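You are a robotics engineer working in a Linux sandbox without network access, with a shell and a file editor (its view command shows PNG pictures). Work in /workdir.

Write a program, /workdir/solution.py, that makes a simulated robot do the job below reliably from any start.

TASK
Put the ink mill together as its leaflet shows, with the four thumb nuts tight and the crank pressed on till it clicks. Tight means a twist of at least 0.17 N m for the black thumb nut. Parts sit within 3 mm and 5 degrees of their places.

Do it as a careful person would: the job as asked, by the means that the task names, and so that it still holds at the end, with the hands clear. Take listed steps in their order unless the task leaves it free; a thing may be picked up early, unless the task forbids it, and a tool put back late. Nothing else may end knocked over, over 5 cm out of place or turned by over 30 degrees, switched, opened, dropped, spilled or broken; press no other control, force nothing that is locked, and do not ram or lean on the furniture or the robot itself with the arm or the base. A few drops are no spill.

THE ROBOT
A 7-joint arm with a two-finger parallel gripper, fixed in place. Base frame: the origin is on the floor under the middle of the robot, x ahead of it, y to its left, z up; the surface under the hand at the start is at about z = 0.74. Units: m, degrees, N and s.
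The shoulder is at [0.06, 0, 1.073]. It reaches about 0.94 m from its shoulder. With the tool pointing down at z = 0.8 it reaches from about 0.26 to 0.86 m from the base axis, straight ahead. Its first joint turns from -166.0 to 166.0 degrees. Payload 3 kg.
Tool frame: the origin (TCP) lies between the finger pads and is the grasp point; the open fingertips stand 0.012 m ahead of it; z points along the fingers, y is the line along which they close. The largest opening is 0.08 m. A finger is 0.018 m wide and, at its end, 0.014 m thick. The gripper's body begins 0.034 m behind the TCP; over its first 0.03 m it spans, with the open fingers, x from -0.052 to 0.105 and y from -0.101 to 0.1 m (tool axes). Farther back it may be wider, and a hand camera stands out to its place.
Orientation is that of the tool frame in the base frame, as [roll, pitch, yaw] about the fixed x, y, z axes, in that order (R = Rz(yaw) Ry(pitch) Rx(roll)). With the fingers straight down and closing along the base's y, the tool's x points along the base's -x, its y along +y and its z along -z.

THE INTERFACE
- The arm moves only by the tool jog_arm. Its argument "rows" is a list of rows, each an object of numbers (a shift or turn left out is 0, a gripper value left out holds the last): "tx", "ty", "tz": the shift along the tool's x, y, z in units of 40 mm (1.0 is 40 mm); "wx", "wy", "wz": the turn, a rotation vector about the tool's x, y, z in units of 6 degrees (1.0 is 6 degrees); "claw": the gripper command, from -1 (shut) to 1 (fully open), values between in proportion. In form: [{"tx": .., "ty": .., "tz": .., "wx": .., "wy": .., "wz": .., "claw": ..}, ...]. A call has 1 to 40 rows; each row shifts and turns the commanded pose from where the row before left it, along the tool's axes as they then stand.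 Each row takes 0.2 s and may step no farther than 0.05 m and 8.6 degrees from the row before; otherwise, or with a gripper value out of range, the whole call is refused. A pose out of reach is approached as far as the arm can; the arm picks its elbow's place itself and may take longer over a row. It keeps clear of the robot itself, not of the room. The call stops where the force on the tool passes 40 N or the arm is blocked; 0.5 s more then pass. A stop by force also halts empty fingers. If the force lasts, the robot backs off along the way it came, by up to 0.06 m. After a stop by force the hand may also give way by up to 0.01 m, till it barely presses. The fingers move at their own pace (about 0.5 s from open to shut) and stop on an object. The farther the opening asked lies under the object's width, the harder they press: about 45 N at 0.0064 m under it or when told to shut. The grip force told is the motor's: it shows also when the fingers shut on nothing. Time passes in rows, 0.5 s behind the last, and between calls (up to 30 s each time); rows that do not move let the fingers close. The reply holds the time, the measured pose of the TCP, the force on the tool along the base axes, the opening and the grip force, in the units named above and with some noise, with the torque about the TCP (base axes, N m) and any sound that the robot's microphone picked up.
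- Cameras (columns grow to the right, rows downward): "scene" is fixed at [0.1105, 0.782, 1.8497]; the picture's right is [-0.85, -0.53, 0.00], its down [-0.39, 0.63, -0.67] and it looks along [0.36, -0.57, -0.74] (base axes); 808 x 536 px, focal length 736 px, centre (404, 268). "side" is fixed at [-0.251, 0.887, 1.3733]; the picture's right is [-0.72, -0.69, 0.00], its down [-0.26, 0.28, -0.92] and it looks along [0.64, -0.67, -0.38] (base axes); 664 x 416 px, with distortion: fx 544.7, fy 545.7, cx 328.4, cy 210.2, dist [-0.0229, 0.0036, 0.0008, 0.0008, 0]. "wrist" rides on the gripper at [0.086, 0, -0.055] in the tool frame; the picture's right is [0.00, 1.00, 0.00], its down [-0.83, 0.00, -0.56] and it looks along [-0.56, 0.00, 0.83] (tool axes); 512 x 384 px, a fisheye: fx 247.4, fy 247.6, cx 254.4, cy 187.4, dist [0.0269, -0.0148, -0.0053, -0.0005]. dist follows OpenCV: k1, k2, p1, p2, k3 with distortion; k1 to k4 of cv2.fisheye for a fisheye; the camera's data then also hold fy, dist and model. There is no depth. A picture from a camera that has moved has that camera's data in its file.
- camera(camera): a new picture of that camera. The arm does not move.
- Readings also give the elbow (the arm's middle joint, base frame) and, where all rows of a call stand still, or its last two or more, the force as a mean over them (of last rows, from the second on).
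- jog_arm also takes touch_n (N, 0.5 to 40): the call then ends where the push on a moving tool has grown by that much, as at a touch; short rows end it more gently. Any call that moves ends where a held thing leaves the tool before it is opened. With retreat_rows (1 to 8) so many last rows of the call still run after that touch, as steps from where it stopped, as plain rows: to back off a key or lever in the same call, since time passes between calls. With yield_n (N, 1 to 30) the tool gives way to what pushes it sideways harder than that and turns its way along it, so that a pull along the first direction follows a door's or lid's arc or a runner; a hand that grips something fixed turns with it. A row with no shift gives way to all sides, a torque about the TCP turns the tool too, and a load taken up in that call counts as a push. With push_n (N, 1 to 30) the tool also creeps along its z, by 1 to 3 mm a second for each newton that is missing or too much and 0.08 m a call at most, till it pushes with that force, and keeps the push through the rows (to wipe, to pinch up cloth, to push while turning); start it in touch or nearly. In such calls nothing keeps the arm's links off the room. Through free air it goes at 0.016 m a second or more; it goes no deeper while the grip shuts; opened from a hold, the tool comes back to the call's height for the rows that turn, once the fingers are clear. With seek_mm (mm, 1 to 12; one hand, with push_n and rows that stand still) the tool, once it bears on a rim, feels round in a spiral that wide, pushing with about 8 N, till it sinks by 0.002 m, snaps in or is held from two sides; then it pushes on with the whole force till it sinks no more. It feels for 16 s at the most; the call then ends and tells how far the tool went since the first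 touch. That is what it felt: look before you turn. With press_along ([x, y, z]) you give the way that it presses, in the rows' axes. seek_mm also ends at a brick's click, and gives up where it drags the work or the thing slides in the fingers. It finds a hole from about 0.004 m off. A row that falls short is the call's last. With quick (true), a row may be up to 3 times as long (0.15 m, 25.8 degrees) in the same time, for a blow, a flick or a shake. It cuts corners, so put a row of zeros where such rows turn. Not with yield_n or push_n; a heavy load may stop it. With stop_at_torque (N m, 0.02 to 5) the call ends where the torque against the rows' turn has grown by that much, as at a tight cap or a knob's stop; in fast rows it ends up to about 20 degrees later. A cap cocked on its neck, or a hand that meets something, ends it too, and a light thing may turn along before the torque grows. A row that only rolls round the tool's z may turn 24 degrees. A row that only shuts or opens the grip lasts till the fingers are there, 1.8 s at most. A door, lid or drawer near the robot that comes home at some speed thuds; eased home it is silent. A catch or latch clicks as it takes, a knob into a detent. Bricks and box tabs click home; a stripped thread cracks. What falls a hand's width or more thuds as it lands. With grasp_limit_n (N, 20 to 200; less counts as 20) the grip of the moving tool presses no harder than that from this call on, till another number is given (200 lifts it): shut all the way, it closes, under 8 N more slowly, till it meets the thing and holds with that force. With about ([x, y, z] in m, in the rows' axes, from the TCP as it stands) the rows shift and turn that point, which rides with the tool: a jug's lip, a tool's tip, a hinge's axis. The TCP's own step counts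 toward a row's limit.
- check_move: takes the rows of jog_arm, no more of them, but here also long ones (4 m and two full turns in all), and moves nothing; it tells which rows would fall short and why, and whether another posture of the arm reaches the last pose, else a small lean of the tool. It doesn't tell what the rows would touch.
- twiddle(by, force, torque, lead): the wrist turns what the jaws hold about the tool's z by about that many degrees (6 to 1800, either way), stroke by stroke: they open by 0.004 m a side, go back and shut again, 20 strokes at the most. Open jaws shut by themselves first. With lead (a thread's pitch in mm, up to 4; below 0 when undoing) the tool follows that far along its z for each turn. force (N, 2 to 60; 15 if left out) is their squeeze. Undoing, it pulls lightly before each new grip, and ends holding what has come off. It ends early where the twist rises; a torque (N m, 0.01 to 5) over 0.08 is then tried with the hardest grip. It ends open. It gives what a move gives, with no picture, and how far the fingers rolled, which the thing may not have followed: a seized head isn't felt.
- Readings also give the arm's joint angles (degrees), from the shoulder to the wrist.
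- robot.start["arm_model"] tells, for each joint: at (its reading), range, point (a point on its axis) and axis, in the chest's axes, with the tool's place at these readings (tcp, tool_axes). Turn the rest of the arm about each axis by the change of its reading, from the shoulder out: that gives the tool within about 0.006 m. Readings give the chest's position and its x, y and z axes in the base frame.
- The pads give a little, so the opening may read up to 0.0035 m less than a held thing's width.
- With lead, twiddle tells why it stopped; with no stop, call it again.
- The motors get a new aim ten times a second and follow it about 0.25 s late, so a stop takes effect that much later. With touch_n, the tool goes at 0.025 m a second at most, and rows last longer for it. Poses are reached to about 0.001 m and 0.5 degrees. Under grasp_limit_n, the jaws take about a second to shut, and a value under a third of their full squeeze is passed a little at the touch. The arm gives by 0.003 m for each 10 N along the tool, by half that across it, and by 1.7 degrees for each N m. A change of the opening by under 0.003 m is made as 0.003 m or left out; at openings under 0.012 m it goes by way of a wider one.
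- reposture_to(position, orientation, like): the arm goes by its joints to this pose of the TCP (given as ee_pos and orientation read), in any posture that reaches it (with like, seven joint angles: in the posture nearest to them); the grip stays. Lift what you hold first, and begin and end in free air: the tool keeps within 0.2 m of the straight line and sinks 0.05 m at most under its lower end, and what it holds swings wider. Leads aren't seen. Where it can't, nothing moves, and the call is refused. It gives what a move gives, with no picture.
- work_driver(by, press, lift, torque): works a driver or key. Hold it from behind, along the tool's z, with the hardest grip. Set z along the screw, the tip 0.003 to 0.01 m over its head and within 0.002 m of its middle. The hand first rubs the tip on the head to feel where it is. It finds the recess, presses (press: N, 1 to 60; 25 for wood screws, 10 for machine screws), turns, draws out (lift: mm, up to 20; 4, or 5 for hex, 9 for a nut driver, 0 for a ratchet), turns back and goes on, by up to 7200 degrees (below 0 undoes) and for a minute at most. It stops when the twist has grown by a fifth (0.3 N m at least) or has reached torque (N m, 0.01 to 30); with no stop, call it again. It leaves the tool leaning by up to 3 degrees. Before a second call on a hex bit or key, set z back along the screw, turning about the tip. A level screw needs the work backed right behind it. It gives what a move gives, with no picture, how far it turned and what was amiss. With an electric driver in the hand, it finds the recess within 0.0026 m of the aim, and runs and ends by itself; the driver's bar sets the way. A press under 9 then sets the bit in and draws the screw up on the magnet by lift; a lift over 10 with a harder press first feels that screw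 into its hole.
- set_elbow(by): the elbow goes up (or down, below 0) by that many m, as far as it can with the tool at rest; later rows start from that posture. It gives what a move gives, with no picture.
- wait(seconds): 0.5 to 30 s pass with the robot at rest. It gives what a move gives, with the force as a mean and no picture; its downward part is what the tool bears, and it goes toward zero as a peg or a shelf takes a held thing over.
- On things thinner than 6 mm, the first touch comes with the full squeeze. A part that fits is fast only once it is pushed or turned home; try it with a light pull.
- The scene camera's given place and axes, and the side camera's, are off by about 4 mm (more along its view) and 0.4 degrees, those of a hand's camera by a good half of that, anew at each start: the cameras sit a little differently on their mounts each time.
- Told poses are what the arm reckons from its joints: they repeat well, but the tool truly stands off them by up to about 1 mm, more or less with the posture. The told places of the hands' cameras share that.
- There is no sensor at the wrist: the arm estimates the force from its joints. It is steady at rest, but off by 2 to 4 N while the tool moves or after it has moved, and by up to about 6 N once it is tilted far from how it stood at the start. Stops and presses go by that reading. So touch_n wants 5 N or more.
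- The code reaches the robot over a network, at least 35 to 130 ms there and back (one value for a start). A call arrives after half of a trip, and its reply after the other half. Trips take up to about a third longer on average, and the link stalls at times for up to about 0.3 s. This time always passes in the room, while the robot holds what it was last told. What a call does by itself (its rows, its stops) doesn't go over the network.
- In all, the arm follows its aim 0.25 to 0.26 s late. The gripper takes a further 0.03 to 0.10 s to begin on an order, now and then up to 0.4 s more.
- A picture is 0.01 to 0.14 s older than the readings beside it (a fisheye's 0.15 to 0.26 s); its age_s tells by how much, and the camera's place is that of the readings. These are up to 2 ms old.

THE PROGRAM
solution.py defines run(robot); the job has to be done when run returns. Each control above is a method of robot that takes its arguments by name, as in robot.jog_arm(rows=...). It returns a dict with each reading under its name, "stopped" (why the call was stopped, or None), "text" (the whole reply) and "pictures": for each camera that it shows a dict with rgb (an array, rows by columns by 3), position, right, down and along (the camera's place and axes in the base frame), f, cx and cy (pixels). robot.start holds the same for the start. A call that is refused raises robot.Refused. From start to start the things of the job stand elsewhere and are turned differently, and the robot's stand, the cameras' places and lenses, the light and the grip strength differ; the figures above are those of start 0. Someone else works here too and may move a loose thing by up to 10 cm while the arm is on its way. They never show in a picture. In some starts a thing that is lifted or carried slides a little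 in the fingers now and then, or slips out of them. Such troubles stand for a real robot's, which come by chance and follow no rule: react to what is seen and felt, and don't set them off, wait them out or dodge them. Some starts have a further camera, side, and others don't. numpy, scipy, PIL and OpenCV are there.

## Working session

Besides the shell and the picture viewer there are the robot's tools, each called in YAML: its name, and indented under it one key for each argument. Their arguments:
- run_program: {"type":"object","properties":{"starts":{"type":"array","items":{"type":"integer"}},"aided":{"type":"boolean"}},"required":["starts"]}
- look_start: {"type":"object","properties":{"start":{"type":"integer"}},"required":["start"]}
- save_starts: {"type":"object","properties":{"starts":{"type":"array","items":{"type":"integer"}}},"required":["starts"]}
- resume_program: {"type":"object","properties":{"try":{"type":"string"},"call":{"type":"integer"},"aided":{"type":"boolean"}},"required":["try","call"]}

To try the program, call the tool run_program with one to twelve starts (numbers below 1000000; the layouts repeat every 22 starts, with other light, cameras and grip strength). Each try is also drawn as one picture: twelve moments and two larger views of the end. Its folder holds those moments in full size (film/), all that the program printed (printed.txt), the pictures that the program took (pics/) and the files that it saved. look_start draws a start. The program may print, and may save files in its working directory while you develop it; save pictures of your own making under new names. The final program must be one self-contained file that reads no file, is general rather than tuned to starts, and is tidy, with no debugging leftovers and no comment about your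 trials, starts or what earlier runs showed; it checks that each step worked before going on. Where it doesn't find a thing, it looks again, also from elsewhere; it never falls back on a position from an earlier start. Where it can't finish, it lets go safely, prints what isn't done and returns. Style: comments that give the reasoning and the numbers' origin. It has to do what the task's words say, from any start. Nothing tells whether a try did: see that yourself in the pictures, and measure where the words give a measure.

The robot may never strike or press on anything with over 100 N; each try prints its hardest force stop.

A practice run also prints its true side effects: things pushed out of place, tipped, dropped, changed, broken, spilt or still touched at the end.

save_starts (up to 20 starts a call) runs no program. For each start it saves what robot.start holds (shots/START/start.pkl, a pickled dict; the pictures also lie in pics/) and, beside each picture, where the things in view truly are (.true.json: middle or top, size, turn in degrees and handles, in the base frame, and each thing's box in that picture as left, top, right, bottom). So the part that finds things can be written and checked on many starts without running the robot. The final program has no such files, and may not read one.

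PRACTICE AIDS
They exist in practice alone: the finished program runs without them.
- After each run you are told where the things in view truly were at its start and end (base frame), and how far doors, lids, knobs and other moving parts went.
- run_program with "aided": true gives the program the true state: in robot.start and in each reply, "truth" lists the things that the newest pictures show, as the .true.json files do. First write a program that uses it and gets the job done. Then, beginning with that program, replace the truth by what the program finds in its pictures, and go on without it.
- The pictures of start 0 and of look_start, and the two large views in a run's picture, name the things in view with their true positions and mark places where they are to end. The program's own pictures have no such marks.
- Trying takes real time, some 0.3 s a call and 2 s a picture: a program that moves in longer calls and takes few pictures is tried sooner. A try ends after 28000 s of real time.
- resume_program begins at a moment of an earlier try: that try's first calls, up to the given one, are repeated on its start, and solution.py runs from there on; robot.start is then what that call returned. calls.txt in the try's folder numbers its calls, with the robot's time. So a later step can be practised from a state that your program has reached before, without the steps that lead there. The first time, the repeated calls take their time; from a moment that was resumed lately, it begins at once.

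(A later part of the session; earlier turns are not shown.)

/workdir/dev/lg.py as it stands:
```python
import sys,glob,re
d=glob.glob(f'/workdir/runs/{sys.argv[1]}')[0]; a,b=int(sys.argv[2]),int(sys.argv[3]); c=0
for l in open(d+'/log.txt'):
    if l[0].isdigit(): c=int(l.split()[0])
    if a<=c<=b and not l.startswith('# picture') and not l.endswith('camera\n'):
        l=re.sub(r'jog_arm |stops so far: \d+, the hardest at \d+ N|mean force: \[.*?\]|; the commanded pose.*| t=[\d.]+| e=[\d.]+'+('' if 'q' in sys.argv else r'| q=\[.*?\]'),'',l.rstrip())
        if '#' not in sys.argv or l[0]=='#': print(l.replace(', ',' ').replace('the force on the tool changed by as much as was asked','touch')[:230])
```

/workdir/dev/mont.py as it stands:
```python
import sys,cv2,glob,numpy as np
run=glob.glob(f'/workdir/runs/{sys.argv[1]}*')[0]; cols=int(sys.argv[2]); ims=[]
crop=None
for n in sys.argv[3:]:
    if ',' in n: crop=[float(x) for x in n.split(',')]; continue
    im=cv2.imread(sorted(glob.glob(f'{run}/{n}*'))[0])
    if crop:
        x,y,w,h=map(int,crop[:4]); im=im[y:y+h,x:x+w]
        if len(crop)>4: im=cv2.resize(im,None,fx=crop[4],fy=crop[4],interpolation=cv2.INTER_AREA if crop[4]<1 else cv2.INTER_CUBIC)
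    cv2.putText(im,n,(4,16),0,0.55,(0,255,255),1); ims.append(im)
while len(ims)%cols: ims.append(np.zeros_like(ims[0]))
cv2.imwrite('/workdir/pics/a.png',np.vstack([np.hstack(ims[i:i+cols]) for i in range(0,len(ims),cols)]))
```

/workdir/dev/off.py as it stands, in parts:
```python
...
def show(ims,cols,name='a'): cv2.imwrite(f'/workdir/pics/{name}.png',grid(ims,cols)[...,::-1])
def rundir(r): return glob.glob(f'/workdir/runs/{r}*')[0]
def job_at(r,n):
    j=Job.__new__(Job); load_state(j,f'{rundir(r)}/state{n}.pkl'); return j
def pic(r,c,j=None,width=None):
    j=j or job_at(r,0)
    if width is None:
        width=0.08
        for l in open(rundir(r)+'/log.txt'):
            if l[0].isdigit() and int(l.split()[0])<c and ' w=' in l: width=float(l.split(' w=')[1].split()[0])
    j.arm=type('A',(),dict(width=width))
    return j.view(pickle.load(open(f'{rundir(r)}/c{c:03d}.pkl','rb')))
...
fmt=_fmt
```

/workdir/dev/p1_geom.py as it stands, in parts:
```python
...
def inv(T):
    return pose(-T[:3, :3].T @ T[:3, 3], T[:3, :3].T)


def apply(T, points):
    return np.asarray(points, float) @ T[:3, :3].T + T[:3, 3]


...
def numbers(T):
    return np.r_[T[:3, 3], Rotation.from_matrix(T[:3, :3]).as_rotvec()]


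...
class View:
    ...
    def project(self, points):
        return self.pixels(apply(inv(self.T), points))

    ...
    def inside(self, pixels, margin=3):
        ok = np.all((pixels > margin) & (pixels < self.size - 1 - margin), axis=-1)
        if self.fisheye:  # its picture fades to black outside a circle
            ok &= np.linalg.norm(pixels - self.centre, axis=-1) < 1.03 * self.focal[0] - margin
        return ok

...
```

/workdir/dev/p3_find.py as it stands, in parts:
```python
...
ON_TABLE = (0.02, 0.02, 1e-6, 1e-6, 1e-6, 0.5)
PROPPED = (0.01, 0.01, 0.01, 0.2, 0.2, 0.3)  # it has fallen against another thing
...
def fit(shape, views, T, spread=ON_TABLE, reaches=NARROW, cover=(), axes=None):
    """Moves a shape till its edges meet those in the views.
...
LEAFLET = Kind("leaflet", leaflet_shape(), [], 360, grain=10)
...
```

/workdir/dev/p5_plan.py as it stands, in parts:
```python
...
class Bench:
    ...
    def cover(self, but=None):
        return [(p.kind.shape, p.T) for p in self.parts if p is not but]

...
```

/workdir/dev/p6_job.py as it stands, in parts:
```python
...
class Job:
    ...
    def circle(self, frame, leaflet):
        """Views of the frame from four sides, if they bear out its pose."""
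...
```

```bash
cd /workdir/dev; python rep.py 014
```

```text
== 014_start7 step 11 calls 279 t 714.4  cal0.644 Stopped (cap bar: the hand can't get at it). Not fitted: cap bar, thumb nut, thumb nut, thumb nut, thumb nut, hopper, guard, crank
   0/27 in hand 0.053 0.566 [-1.1 0.2 1.2 | -0.1 -0.1 -0.7]
   0/29 in hand 0.053 0.577 [1.2 -0.3 -0.6 | 0.0 -0.3 0.6]
   3/73 found thumb nut 0.783 [0.00978 0.27 -0.000158] 0
   6/117 take 6.89 True 0.0148 0.036 [0.851 26.1 0.764 2.49 -19.8 187] skew 18 [-5.94 -5.55e-14 23.3]
   7/133 found white roller 0.507 [0.0737 -0.215 0.0239] 0
   7/138 in hand 0.0351 0.547 [-0.2 -0.3 0.3 | 0.0 -0.4 0.2]
   7/140 in hand 0.0351 0.537 [-0.1 0.1 0.1 | -0.0 -0.1 -0.2]
   8/151 studied white roller 0.469 0.0377 [-0.000458 0.000471 1]
   8/160 or slid 0.295 0.794 [-2.7 0.1 4.9 | 0.4 10.8 -0.2] SLID
   10/195: stopped in row 5: the held thing left the tool
   10/196 MISS it slipped out of the fingers
   10/201 studied cap bar 0.562 0 [2.52e-11 2.37e-10 1]
   10/201 TROUBLE it slipped out of the fingers
   11/222 studied cap bar 0.466 106 [0.0119 0.96 -0.279]
   11/222 TROUBLE the hand can't get at it
   11/222 TROUBLE the hand can't get at it
   11/222 TROUBLE the hand can't get at it
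   11/226 studied cap bar 0.49 6.97 [-0.00668 -0.121 0.993]
   11/226 TROUBLE the hand can't get at it
   11/230 studied cap bar 0.48 9.44 [-0.00164 -0.164 0.986]
   11/236 studied cap bar 0.585 9.44 [-0.00164 -0.164 0.986]
   11/238 TROUBLE the hand can't get at it
   11/238 TROUBLE the hand can't get at it
   11/242 studied cap bar 0.503 106 [0.0119 0.96 -0.279]
   11/242 TROUBLE the hand can't get at it
   11/246 studied cap bar 0.48 106 [0.0119 0.96 -0.279]
   11/246 TROUBLE the hand can't get at it
   11/250 studied cap bar 0.504 74.8 [-0.00328 0.965 0.262]
   11/250 TROUBLE the hand can't get at it
   11/254 studied cap bar 0.626 74.8 [-0.00328 0.965 0.262]
   11/254 TROUBLE the hand can't get at it
   11/258 studied cap bar 0.649 74.8 [-0.00328 0.965 0.262]
   11/258 TROUBLE the hand can't get at it
   11/262 studied cap bar 0.633 74.8 [-0.00328 0.965 0.262]
   11/262 TROUBLE the hand can't get at it
   11/266 studied cap bar 0.613 74.8 [-0.00328 0.965 0.262]
   11/266 TROUBLE the hand can't get at it
   11/270 studied cap bar 0.587 74.8 [-0.00328 0.965 0.262]
   11/270 TROUBLE the hand can't get at it
   11/274 studied cap bar 0.631 74.8 [-0.00328 0.965 0.262]
   ... 43
== 014_start13 step 18 calls 601 t 1164.1  cal0.736 nut2180 nut2170 nut2180 nut2180 solution.py:986: RuntimeWarning: invalid value encountered in sqrt
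  + np.sqrt(UPPER_ARM ** 2 - along ** 2) * unit((axis @ out) * out - axis))
   0/27 in hand 0.0531 0.561 [-1.2 0.0 1.3 | 0.0 -0.2 -0.4]
   4/88 found white roller 0.507 [0.123 -0.192 0.0239] 0
   5/102 MISS it isn't where it was
   5/104 found bearing block 0.966 [-0.315 0.358 -0.000513] 0
   5/108 studied bearing block 0.766 0 [-4.71e-11 1.44e-10 1]
   5/108 TROUBLE it isn't where it was
   7/147 studied white roller 0.658 0 [-2.08e-14 -2.67e-10 1]
   7/149 found white roller 0.53 [0.124 -0.195 0.0239] 0
   8/167 studied white roller 0.497 0.0418 [-0.000529 0.000503 1]
   8/169 found drive roller 0.638 [0.0641 -0.207 0.0239] 0
   15/441 take 7.55 False 0.0234 0.039 [0.743 -5.67 0.76 -11.4 -5.74 155] skew 8 [-2.52 -5.55e-14 19.8]
   15/456 studied thumb nut 0.556 1.08 [0.0153 -0.0109 1]
   15/462 studied thumb nut 0.722 1.08 [0.0153 -0.0109 1]
   17/554 take 5.73 False 0.0158 0.03 [0.818 -33.4 0.811 -0.0292 -10 -0.167] skew 8.04e-16 [-48.7 7.81e-08 81.1]
   18/596: heard: snap
```

```bash
cd /workdir/dev; python lg.py 014_start7 207 238 '#' | cut -c1-200; ls ../runs/014_start7/s2[0-3]*
```

```text
# in hand 0.0133 0.917 [-0.0 -0.1 0.9 | 0.0 -0.1 0.0]
# or slid 0.774 0.785 [0.1 0.0 -0.5 | -0.2 -0.7 -0.0]
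# in hand 0.0133 0.774 [0.3 0.0 -0.3 | -0.0 -0.1 -0.0]
# frame 0.739 [-0.3 1.0 -0.4 | -0.0 0.1 0.1]
# felt 0.193 [-0.5 -0.3 -0.1 | -0.0 -0.4 -0.1] [-1.3 0.9 4.1]
# frame 0.736 [-0.4 0.1 0.3 | -0.0 0.1 0.0]
# seated 0.934 0.534 (0.905 0.903) [0.3 -0.8 0.5 | 0.3 -0.0 0.0]
# ======== step 11 call 216 cpu 81.1
# close look cap bar 0.298 [0.5 -11.2 -0.0 | -0.0 0.0 -0.1]
# identify ((0.414 0) (0.259 0) (0.466 106))
# studied cap bar 0.466 106 [0.0119 0.96 -0.279]
# TROUBLE the hand can't get at it
# TROUBLE the hand can't get at it
# TROUBLE the hand can't get at it
# identify ((0.43 0) (0.467 0) (0.49 6.97) (0.268 90))
# studied cap bar 0.49 6.97 [-0.00668 -0.121 0.993]
# TROUBLE the hand can't get at it
# identify ((0.406 0.974) (0.427 1.08) (0.48 9.44))
# studied cap bar 0.48 9.44 [-0.00164 -0.164 0.986]
# close look cap bar 0.365 [-2.1 -0.0 -0.0 | -0.0 -0.1 0.5]
# identify ((0.585 9.44) (0.389 9.44) (0.513 83.8) (0.23 90))
# studied cap bar 0.585 9.44 [-0.00164 -0.164 0.986]
# close look cap bar 0.337 [0.5 -9.5 -1.6 | -0.0 -0.1 0.4]
# TROUBLE the hand can't get at it
# TROUBLE the hand can't get at it
../runs/014_start7/s201study0.jpg
../runs/014_start7/s201study1.jpg
../runs/014_start7/s203near.jpg
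../runs/014_start7/s208held.jpg
../runs/014_start7/s210held.jpg
../runs/014_start7/s216in.jpg
../runs/014_start7/s218near.jpg
../runs/014_start7/s222study0.jpg
../runs/014_start7/s222study1.jpg
../runs/014_start7/s226study0.jpg
../runs/014_start7/s226study1.jpg
../runs/014_start7/s230study0.jpg
../runs/014_start7/s230study1.jpg
../runs/014_start7/s232near.jpg
../runs/014_start7/s236study0.jpg
../runs/014_start7/s236study1.jpg
../runs/014_start7/s238near.jpg
```

```bash
cd /workdir/dev; python mont.py 014_start7 2 s218near s222study0 s222study1 s201study0
```

```text
(no output)
```

View /workdir/pics/a.png

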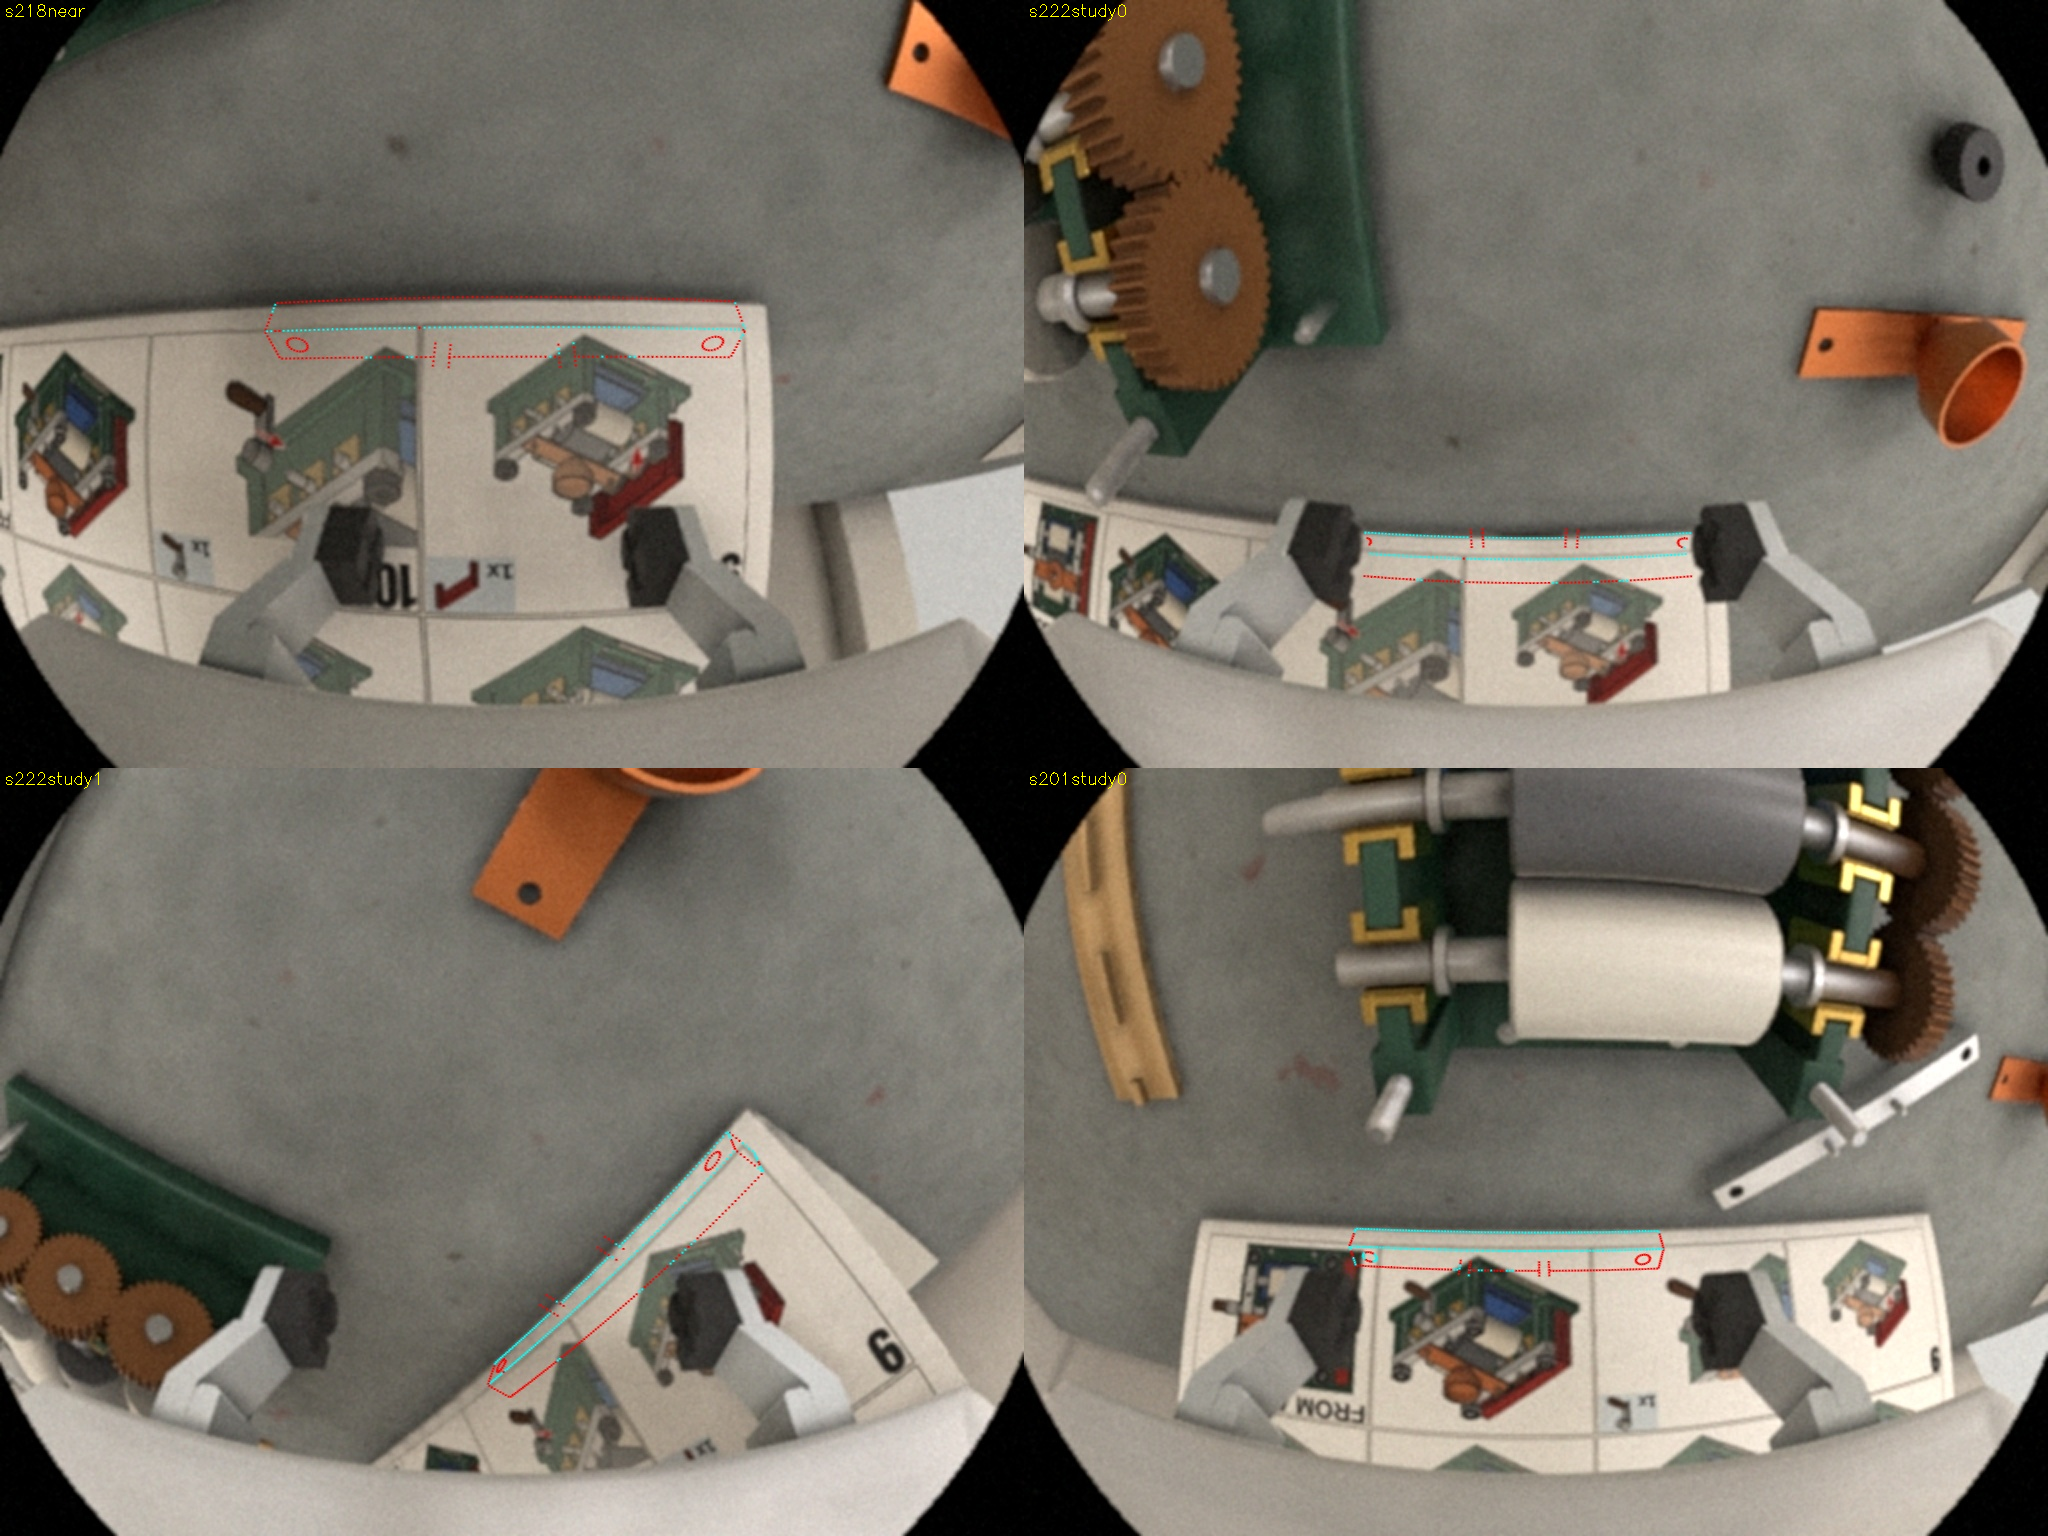

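```bash
cd /workdir/dev; grep -n "camera\|found" ../runs/014_start7/log.txt | head -60 | cut -c1-120 | awk 'NR<50' | tr '\n' ';'; cat > t.py <<'E'
from off import *
for r in ['014_start7','014_start13']:
    j=job_at(r,0); B=j.bench
    cs=sorted(int(os.path.basename(f)[1:4]) for f in glob.glob(rundir(r)+'/c0[012]*.pkl'))[:10]
    vs=[pic(r,c,j) for c in cs]
    T=B.leaflet.T
    T2,s=fit(LEAFLET.shape,vs,T,ON_TABLE,(20,14,8,4,2,2),B.cover(B.leaflet))
    print(r,cs,fmt(numbers(inv(T)@T2)),s, fmt(numbers(inv(B.frame.T)@T2)[:3]))
    T3,s=fit(LEAFLET.shape,vs,T2,PROPPED,(8,4,2,2),B.cover(B.leaflet)); print(fmt(numbers(inv(T2)@T3)),s)
    if r.endswith('t7'):
        ims=[]
        for v in vs:
            im=v.rgb.copy()
            for TT,col in ((T,(255,0,0)),(T2,(0,255,255))):
                for p in v.project(apply(TT,LEAFLET.shape.points)):
                    if v.inside(p): cv2.circle(im,(int(p[0]),int(p[1])),1,col,-1)
            ims.append(im)
        show(ims[:9],3)
E
python t.py
```

```text
2:2 camera;4:4 camera;6:6 camera;8:8 camera;11:10 camera;13:12 camera;15:14 camera;17:16 camera;19:18 camera;21:20 camera;22:# found cap bar 0.901 [-0.0887 0.17 -0.000128] 0;23:# found cap bar 0.855 [0.108 0.123 -2.75e-05] 0;24:# found hopper 0.823 [0.0821 0.288 -0.000144] 0;25:# found bearing block 0.794 [-0.119 0.316 -0.000234] 0;26:# found thumb nut 0.792 [-0.144 0.0105 -4.26e-05] 0;27:# found guard 0.766 [0.00714 -0.367 0.000258] 0;28:# found bearing block 0.756 [-0.177 0.274 -0.000227] 0;29:# found bearing block 0.753 [-0.0223 0.186 -0.000115] 0;30:# found thumb nut 0.738 [-0.211 0.453 -0.000356] 0;31:# found bearing block 0.723 [-0.0546 0.399 -0.000265] 0;32:# found dish 0.721 [-0.148 -0.375 0.000208] 0;33:# found bearing block 0.717 [0.137 0.00886 5.73e-05] 0;34:# found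 crank 0.682 [-0.227 -0.239 0.00659] 0;35:# found cap bar 0.655 [0.174 0.132 -1.06e-05] 0;36:# found bearing block 0.65 [0.131 -0.0973 0.000125] 0;37:# found white roller 0.625 [-0.0471 -0.211 0.0238] 0;38:# found drive roller 0.584 [0.0125 -0.211 0.0239] 0;39:# found thumb nut 0.553 [-0.215 0.368 -0.000302] 0;40:# found white roller 0.532 [0.0762 -0.212 0.0239] 0;41:# found thumb nut 0.508 [0.0108 0.27 -0.000158] 0;42:# found cap bar 0.448 [0.175 -0.0322 9.76e-05] 0;43:# found crank 0.218 [0.118 0.553 0.00619] 0;44:# found crank 0.215 [-0.164 0.546 0.0061] 0;45:# found crank 0.201 [-0.0228 0.581 0.00613] 0;46:# found crank 0.199 [0.112 -0.204 0.00669] 0;49:22 camera;58:27 camera;63:29 camera;69:31 camera;80:37 camera;87:40 camera;90:# found thumb nut 0.201 [0.0162 0.263 -0.000152] 0;97:45 camera;103:48 camera;115:55 camera;121:57 camera;130:62 camera;134:64 camera;145:71 camera;014_start7 [2, 4, 6, 8, 10, 12, 14, 16, 18, 20] [-13.6 9.6 0.0 | -0.0 0.0 1.0] 0.7545824204086421 [0.178 0.00629 7.34e-05]
[-1.2 0.3 2.7 | -0.1 -0.0 -0.7] 0.9787314640502268
014_start13 [2, 4, 6, 8, 10, 12, 14, 16, 18, 20] [-4.6 -4.5 0.0 | 0.0 0.0 -0.4] 0.8253895007239681 [0.186 -0.00107 6.81e-05]
[-3.8 0.1 3.8 | 0.1 0.3 0.1] 0.9974937437084581
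```

View /workdir/pics/a.png

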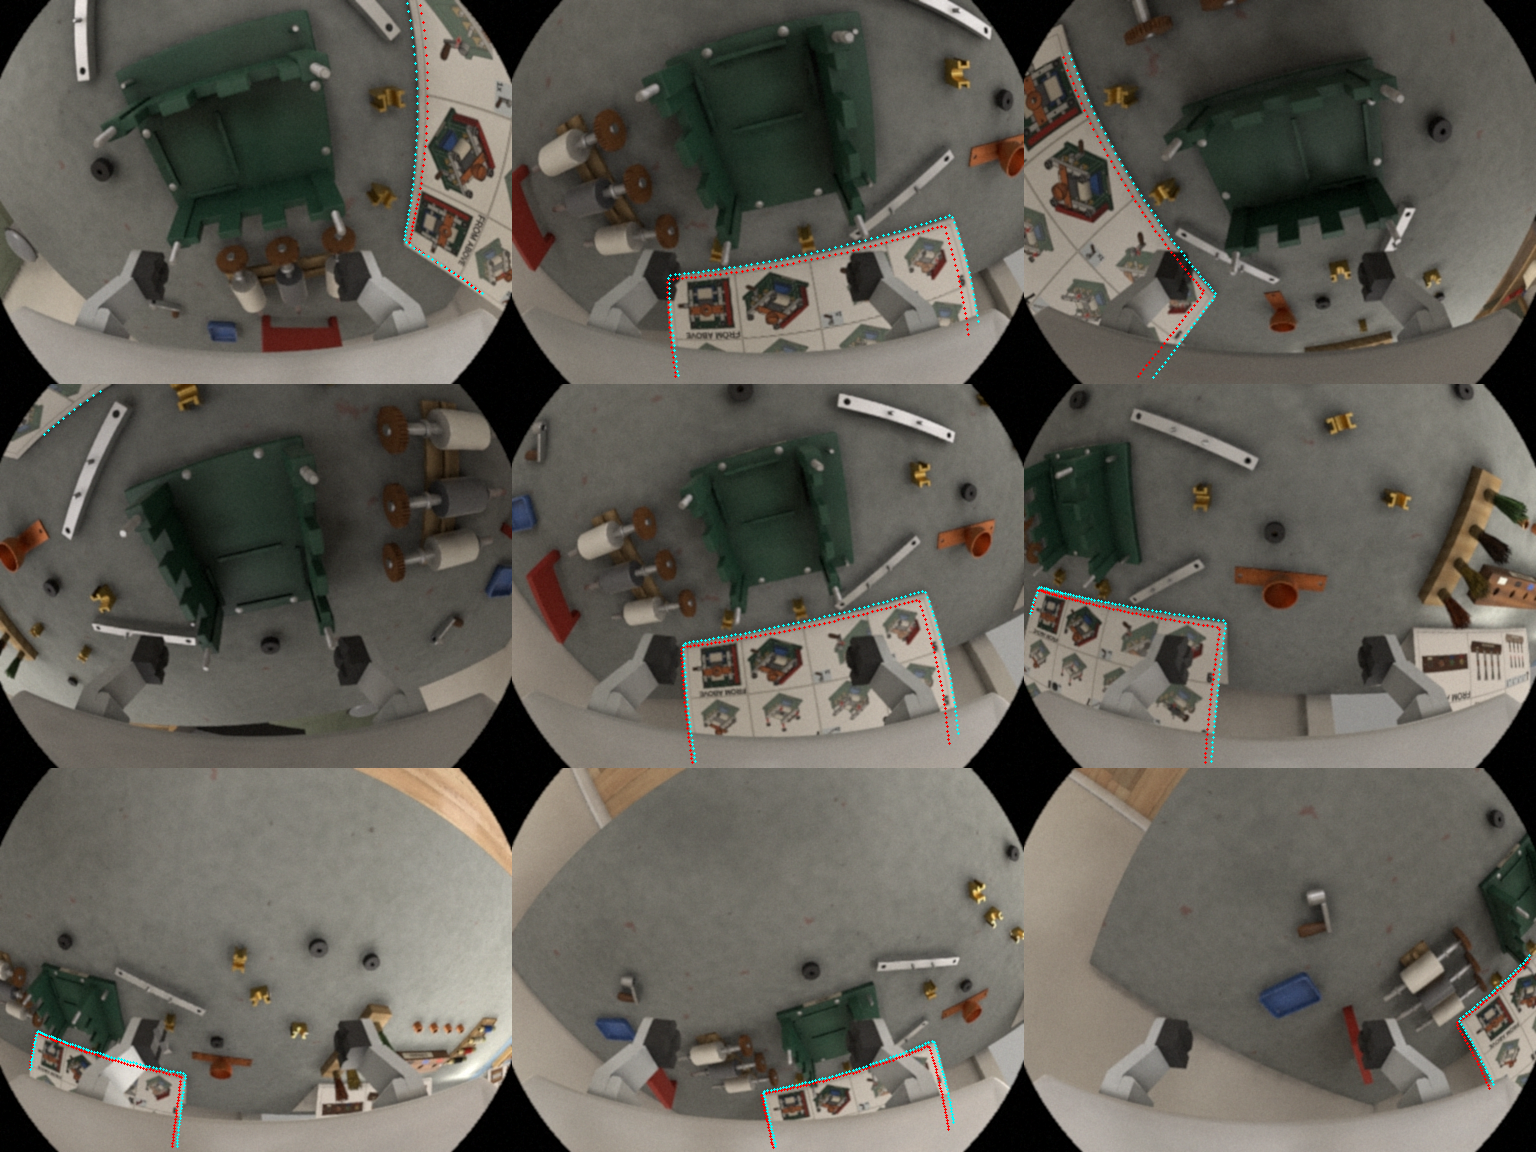

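```bash
cd /workdir/dev; grep -h "close look\|studied" ../runs/014*/log.txt | awk '{k=$2" "$3" "$4" "$5; print}' | sed 's/\[.*//' | sort | tr '\n' ';' | sed 's/# close look//g; s/# studied/S/g' ; echo; python lg.py 014_start13 140 172 '#' | cut -c1-150; python mont.py 014_start13 3 s143near s147study0 s147study1 s163near s167study0 s167study1
```

```text
 bearing block 0 ; bearing block 0.789 ; bearing block 0.792 ; bearing block 0.815 ; bearing block 0.851 ; bearing block 0.874 ; bearing block 0.884 ; bearing block 0.887 ; bearing block 0.927 ; bearing block 0.945 ; bearing block 0.959 ; bearing block 0.967 ; bearing block 0.973 ; cap bar 0.298 ; cap bar 0.337 ; cap bar 0.365 ; cap bar 0.695 ; cap bar 0.827 ; cap bar 0.838 ; cap bar 0.868 ; crank 0.728 ; dish 0.744 ; dish 0.794 ; drive roller 0.601 ; drive roller 0.66 ; guard 0.888 ; guard 0.902 ; hopper 0.73 ; thumb nut 0.358 ; thumb nut 0.378 ; thumb nut 0.867 ; thumb nut 0.902 ; thumb nut 0.928 ; thumb nut 0.951 ; white roller 0.646 ; white roller 0.648 ; white roller 0.68 ; white roller 0.757 ;S bearing block 0.766 0 ;S cap bar 0.466 106 ;S cap bar 0.48 106 ;S cap bar 0.48 9.44 ;S cap bar 0.49 6.97 ;S cap bar 0.503 106 ;S cap bar 0.504 74.8 ;S cap bar 0.562 0 ;S cap bar 0.585 9.44 ;S cap bar 0.587 74.8 ;S cap bar 0.608 74.8 ;S cap bar 0.613 74.8 ;S cap bar 0.626 74.8 ;S cap bar 0.631 74.8 ;S cap bar 0.633 74.8 ;S cap bar 0.649 74.8 ;S guard 0.662 0 ;S guard 0.759 0 ;S thumb nut 0.556 1.08 ;S thumb nut 0.722 1.08 ;S white roller 0.469 0.0377 ;S white roller 0.497 0.0418 ;S white roller 0.658 0 ;
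# felt -0.595 [0.4 0.6 0.6 | 0.0 -0.1 0.0] [-1.6 -0.8 3.6]
# frame 0.696 [0.0 -0.4 -0.2 | 0.0 -0.1 0.0]
# seated 0.846 -0.133 (0.955 0.631) [-0.3 0.3 -0.1 | -0.3 -1.0 -0.0]
# ======== step 7 call 143 cpu 40
# identify ((0.645 0) (0.255 0.401) (0.658 0))
# studied white roller 0.658 0 [-2.08e-14 -2.67e-10 1]
# close look white roller 0.646 [0.5 0.1 -0.0 | -0.0 0.0 -0.0]
# found white roller 0.53 [0.124 -0.195 0.0239] 0
# found drive roller 0.205 [0.157 -0.249 0.024] 0
# take 1.23 True 0.0364 0.044 [0.695 -29 0.768 0 -0 132] skew 1.04e-16 [4 -1.11e-13 4]
# gripped 0.0352 [0.5 -0.6 0.1 | -0.0 -0.1 -0.1]
# or slid 0.664 0.662 [-0.7 -0.0 1.4 | 0.0 -0.1 -0.2]
# in hand 0.0352 0.664 [-0.7 -0.1 1.4 | 0.0 -0.0 -0.2]
# or slid 0.716 0.719 [-0.0 -0.1 -0.0 | 0.0 -0.0 0.2]
# in hand 0.0352 0.716 [-0.0 -0.1 -0.0 | 0.0 -0.0 0.2]
# frame 0.733 [0.0 -0.3 0.3 | 0.1 0.1 0.1]
# felt -1.28 [0.1 0.1 1.3 | -0.0 0.0 -0.2] [1.4 -0.6 0.2]
# frame 0.774 [0.3 -0.2 0.0 | 0.1 0.0 0.1]
# seated 0.858 -1.23 (0.637 0.928) [0.2 -0.3 -1.2 | -0.0 -0.0 0.2]
# ======== step 8 call 163 cpu 45.1
# identify ((0.495 0.0454) (0.205 1.57) (0.497 0.0418))
# studied white roller 0.497 0.0418 [-0.000529 0.000503 1]
# close look white roller 0.757 [0.3 0.0 0.0 | -0.0 0.0 0.0]
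# found drive roller 0.638 [0.0641 -0.207 0.0239] 0
# take 1.33 True 0.055 0.069 [0.795 -23.2 0.784 0 -0 35.9] skew 0.0288 [0.0114 6.33e-12 21.5]
# gripped 0.0557 [0.4 -0.4 -0.2 | -0.3 0.1 0.1]Traceback (most recent call last):
  File "/workdir/dev/mont.py", line 6, in <module>
    im=cv2.imread(sorted(glob.glob(f'{run}/{n}*'))[0])
                  ~~~~~~~~~~~~~~~~~~~~~~~~~~~~~~~~^^^
IndexError: list index out of range
```

View /workdir/pics/a.png

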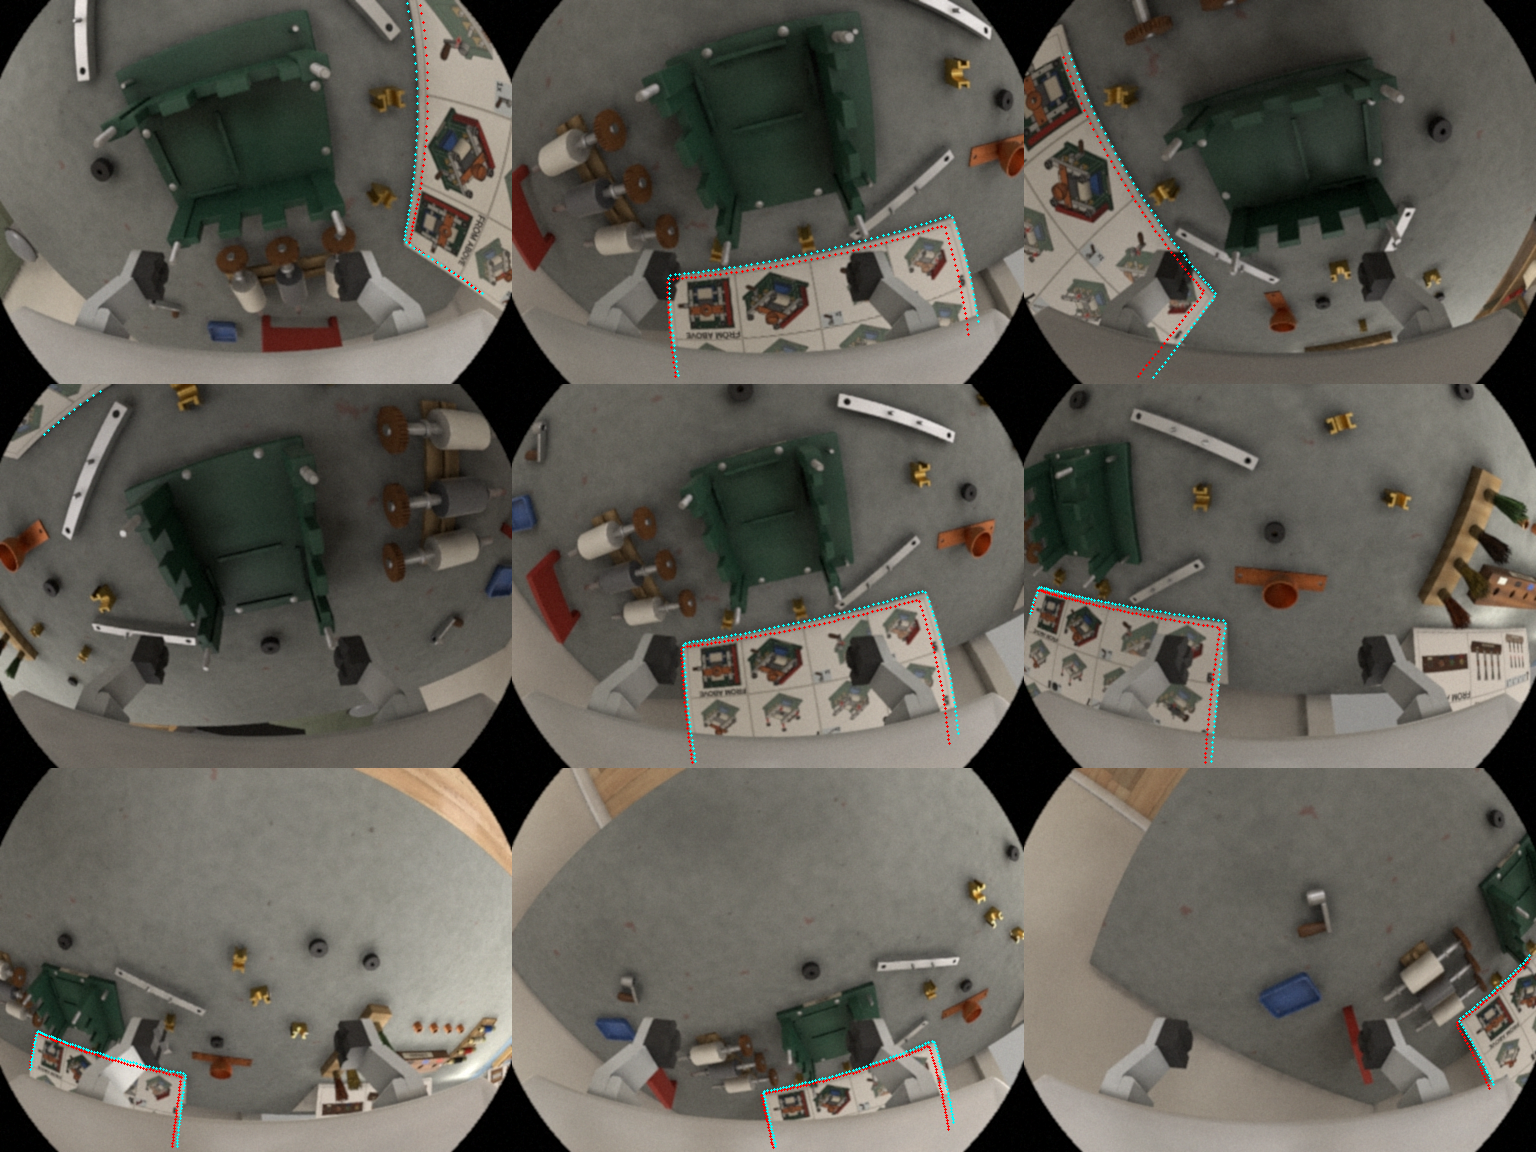

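```bash
cd /workdir/dev; ls ../runs/014_start13/ | grep "^s4[3-7]" | tr '\n' ' '; python lg.py 014_start13 436 470 '#' | cut -c1-150; python mont.py 014_start13 3 s167study0 s167study1 s169near s441near s456study0 s456study1 s458near s462study0 s462study1; python -c "
import cv2; im=cv2.imread('/workdir/pics/a.png'); cv2.imwrite('/workdir/pics/a.png',cv2.resize(im,None,fx=0.6,fy=0.6,interpolation=cv2.INTER_AREA))"
```

```text
s439in.jpg s441near.jpg s446held.jpg s448held.jpg s456study0.jpg s456study1.jpg s458near.jpg s462study0.jpg s462study1.jpg s464near.jpg s469held.jpg s471held.jpg # tight 2.18e+03 0.14 0.0739 [0.0 119.5 229.5 | 8.0 22.3 16.5]
# frame 0.869 [0.2 -0.4 -0.2 | -0.0 0.0 0.1]
# seated 0.935 0.444 (0.993 1) [-0.8 0.1 0.4 | 0.1 -1.6 0.0]
# ======== step 15 call 439 cpu 76.7
# close look thumb nut 0.928 [2.1 -0.3 0.0 | -0.0 -0.0 0.0]
# take 7.55 False 0.0234 0.039 [0.743 -5.67 0.76 -11.4 -5.74 155] skew 8 [-2.52 -5.55e-14 19.8]
# gripped 0.0234 [0.1 0.5 -0.1 | -0.1 -0.0 0.1]
# or slid 0.619 0.653 [0.5 0.1 0.1 | 1.8 -0.8 0.3]
# in hand 0.0234 0.619 [0.6 -0.2 -0.0 | 0.1 -0.0 0.0]
# or slid 0.736 0.808 [-0.4 0.2 0.4 | 2.4 -0.3 0.4]
# in hand 0.0234 0.736 [-0.1 -0.1 0.1 | 0.1 -0.0 0.1]
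# elbow 0.0934
# identify ((0.556 1.08) (0.532 0.877) (0.544 0.866))
# studied thumb nut 0.556 1.08 [0.0153 -0.0109 1]
# close look thumb nut 0.378 [0.0 -0.3 -0.0 | -0.0 0.0 -0.8]
# identify ((0.722 1.08) (0.706 1.08) (0.584 1.27))
# studied thumb nut 0.722 1.08 [0.0153 -0.0109 1]
# close look thumb nut 0.358 [0.5 0.2 -0.0 | 0.0 -0.0 2.4]
# take 0.448 True 0.0234 0.037 [0.52 11 0.754 0 -0 142] skew 0.102 [0.271 1.39e-12 15.3]
# gripped 0.023 [0.7 -0.0 0.1 | -0.1 -0.2 0.1]
# in hand 0.023 0.895 [1.3 -0.1 -0.9 | 0.0 -0.1 -0.0]
```

View /workdir/pics/a.png

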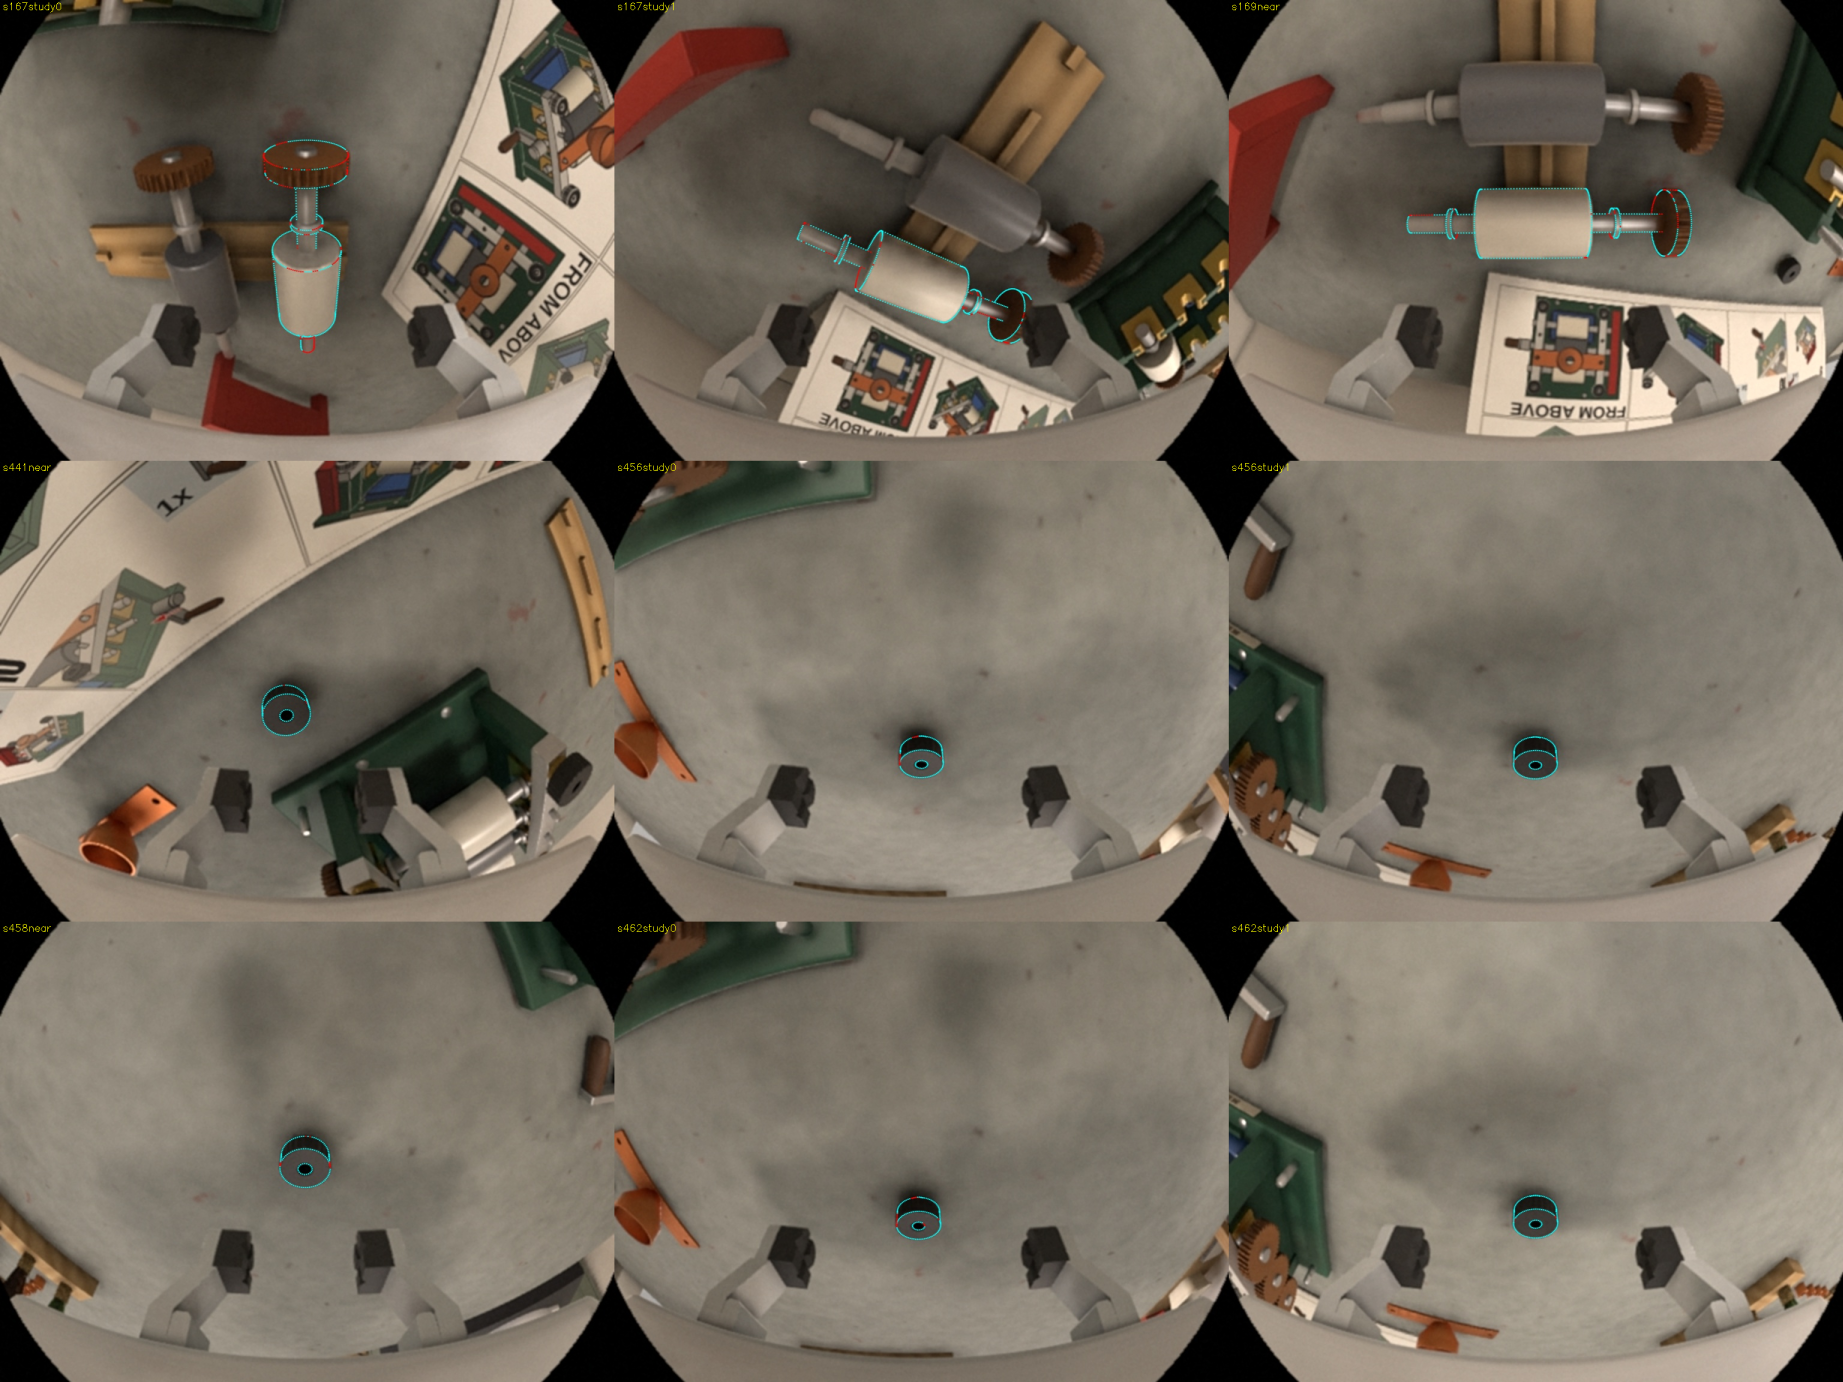

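```bash
cd /workdir/runs; for d in */; do n=$(ls $d | grep -c "^c[0-9]*.pkl"); s=$(ls $d | grep -c "^state"); [ $s -gt 0 ] && echo -n "$d $n $s; "; done; df -h /workdir | tail -1
```

```text
007_start2/ 22 4; 008_start2/ 63 14; 011_start2/ 90 19; 011_start3/ 95 19; 011_start4/ 93 19; 011_start9/ 19 3; 012_start0/ 14 2; 012_start11/ 14 2; 012_start12/ 17 2; 012_start13/ 14 2; 012_start16/ 15 2; 012_start7/ 14 2; 012_start8/ 14 2; 012_start9/ 14 2; 013_start0/ 104 19; 013_start13/ 143 17; 013_start7/ 79 7; 013_start9/ 126 19; 014_start13/ 110 19; 014_start7/ 93 12; /dev/vda        252G  3.2G   78G   4% /
```

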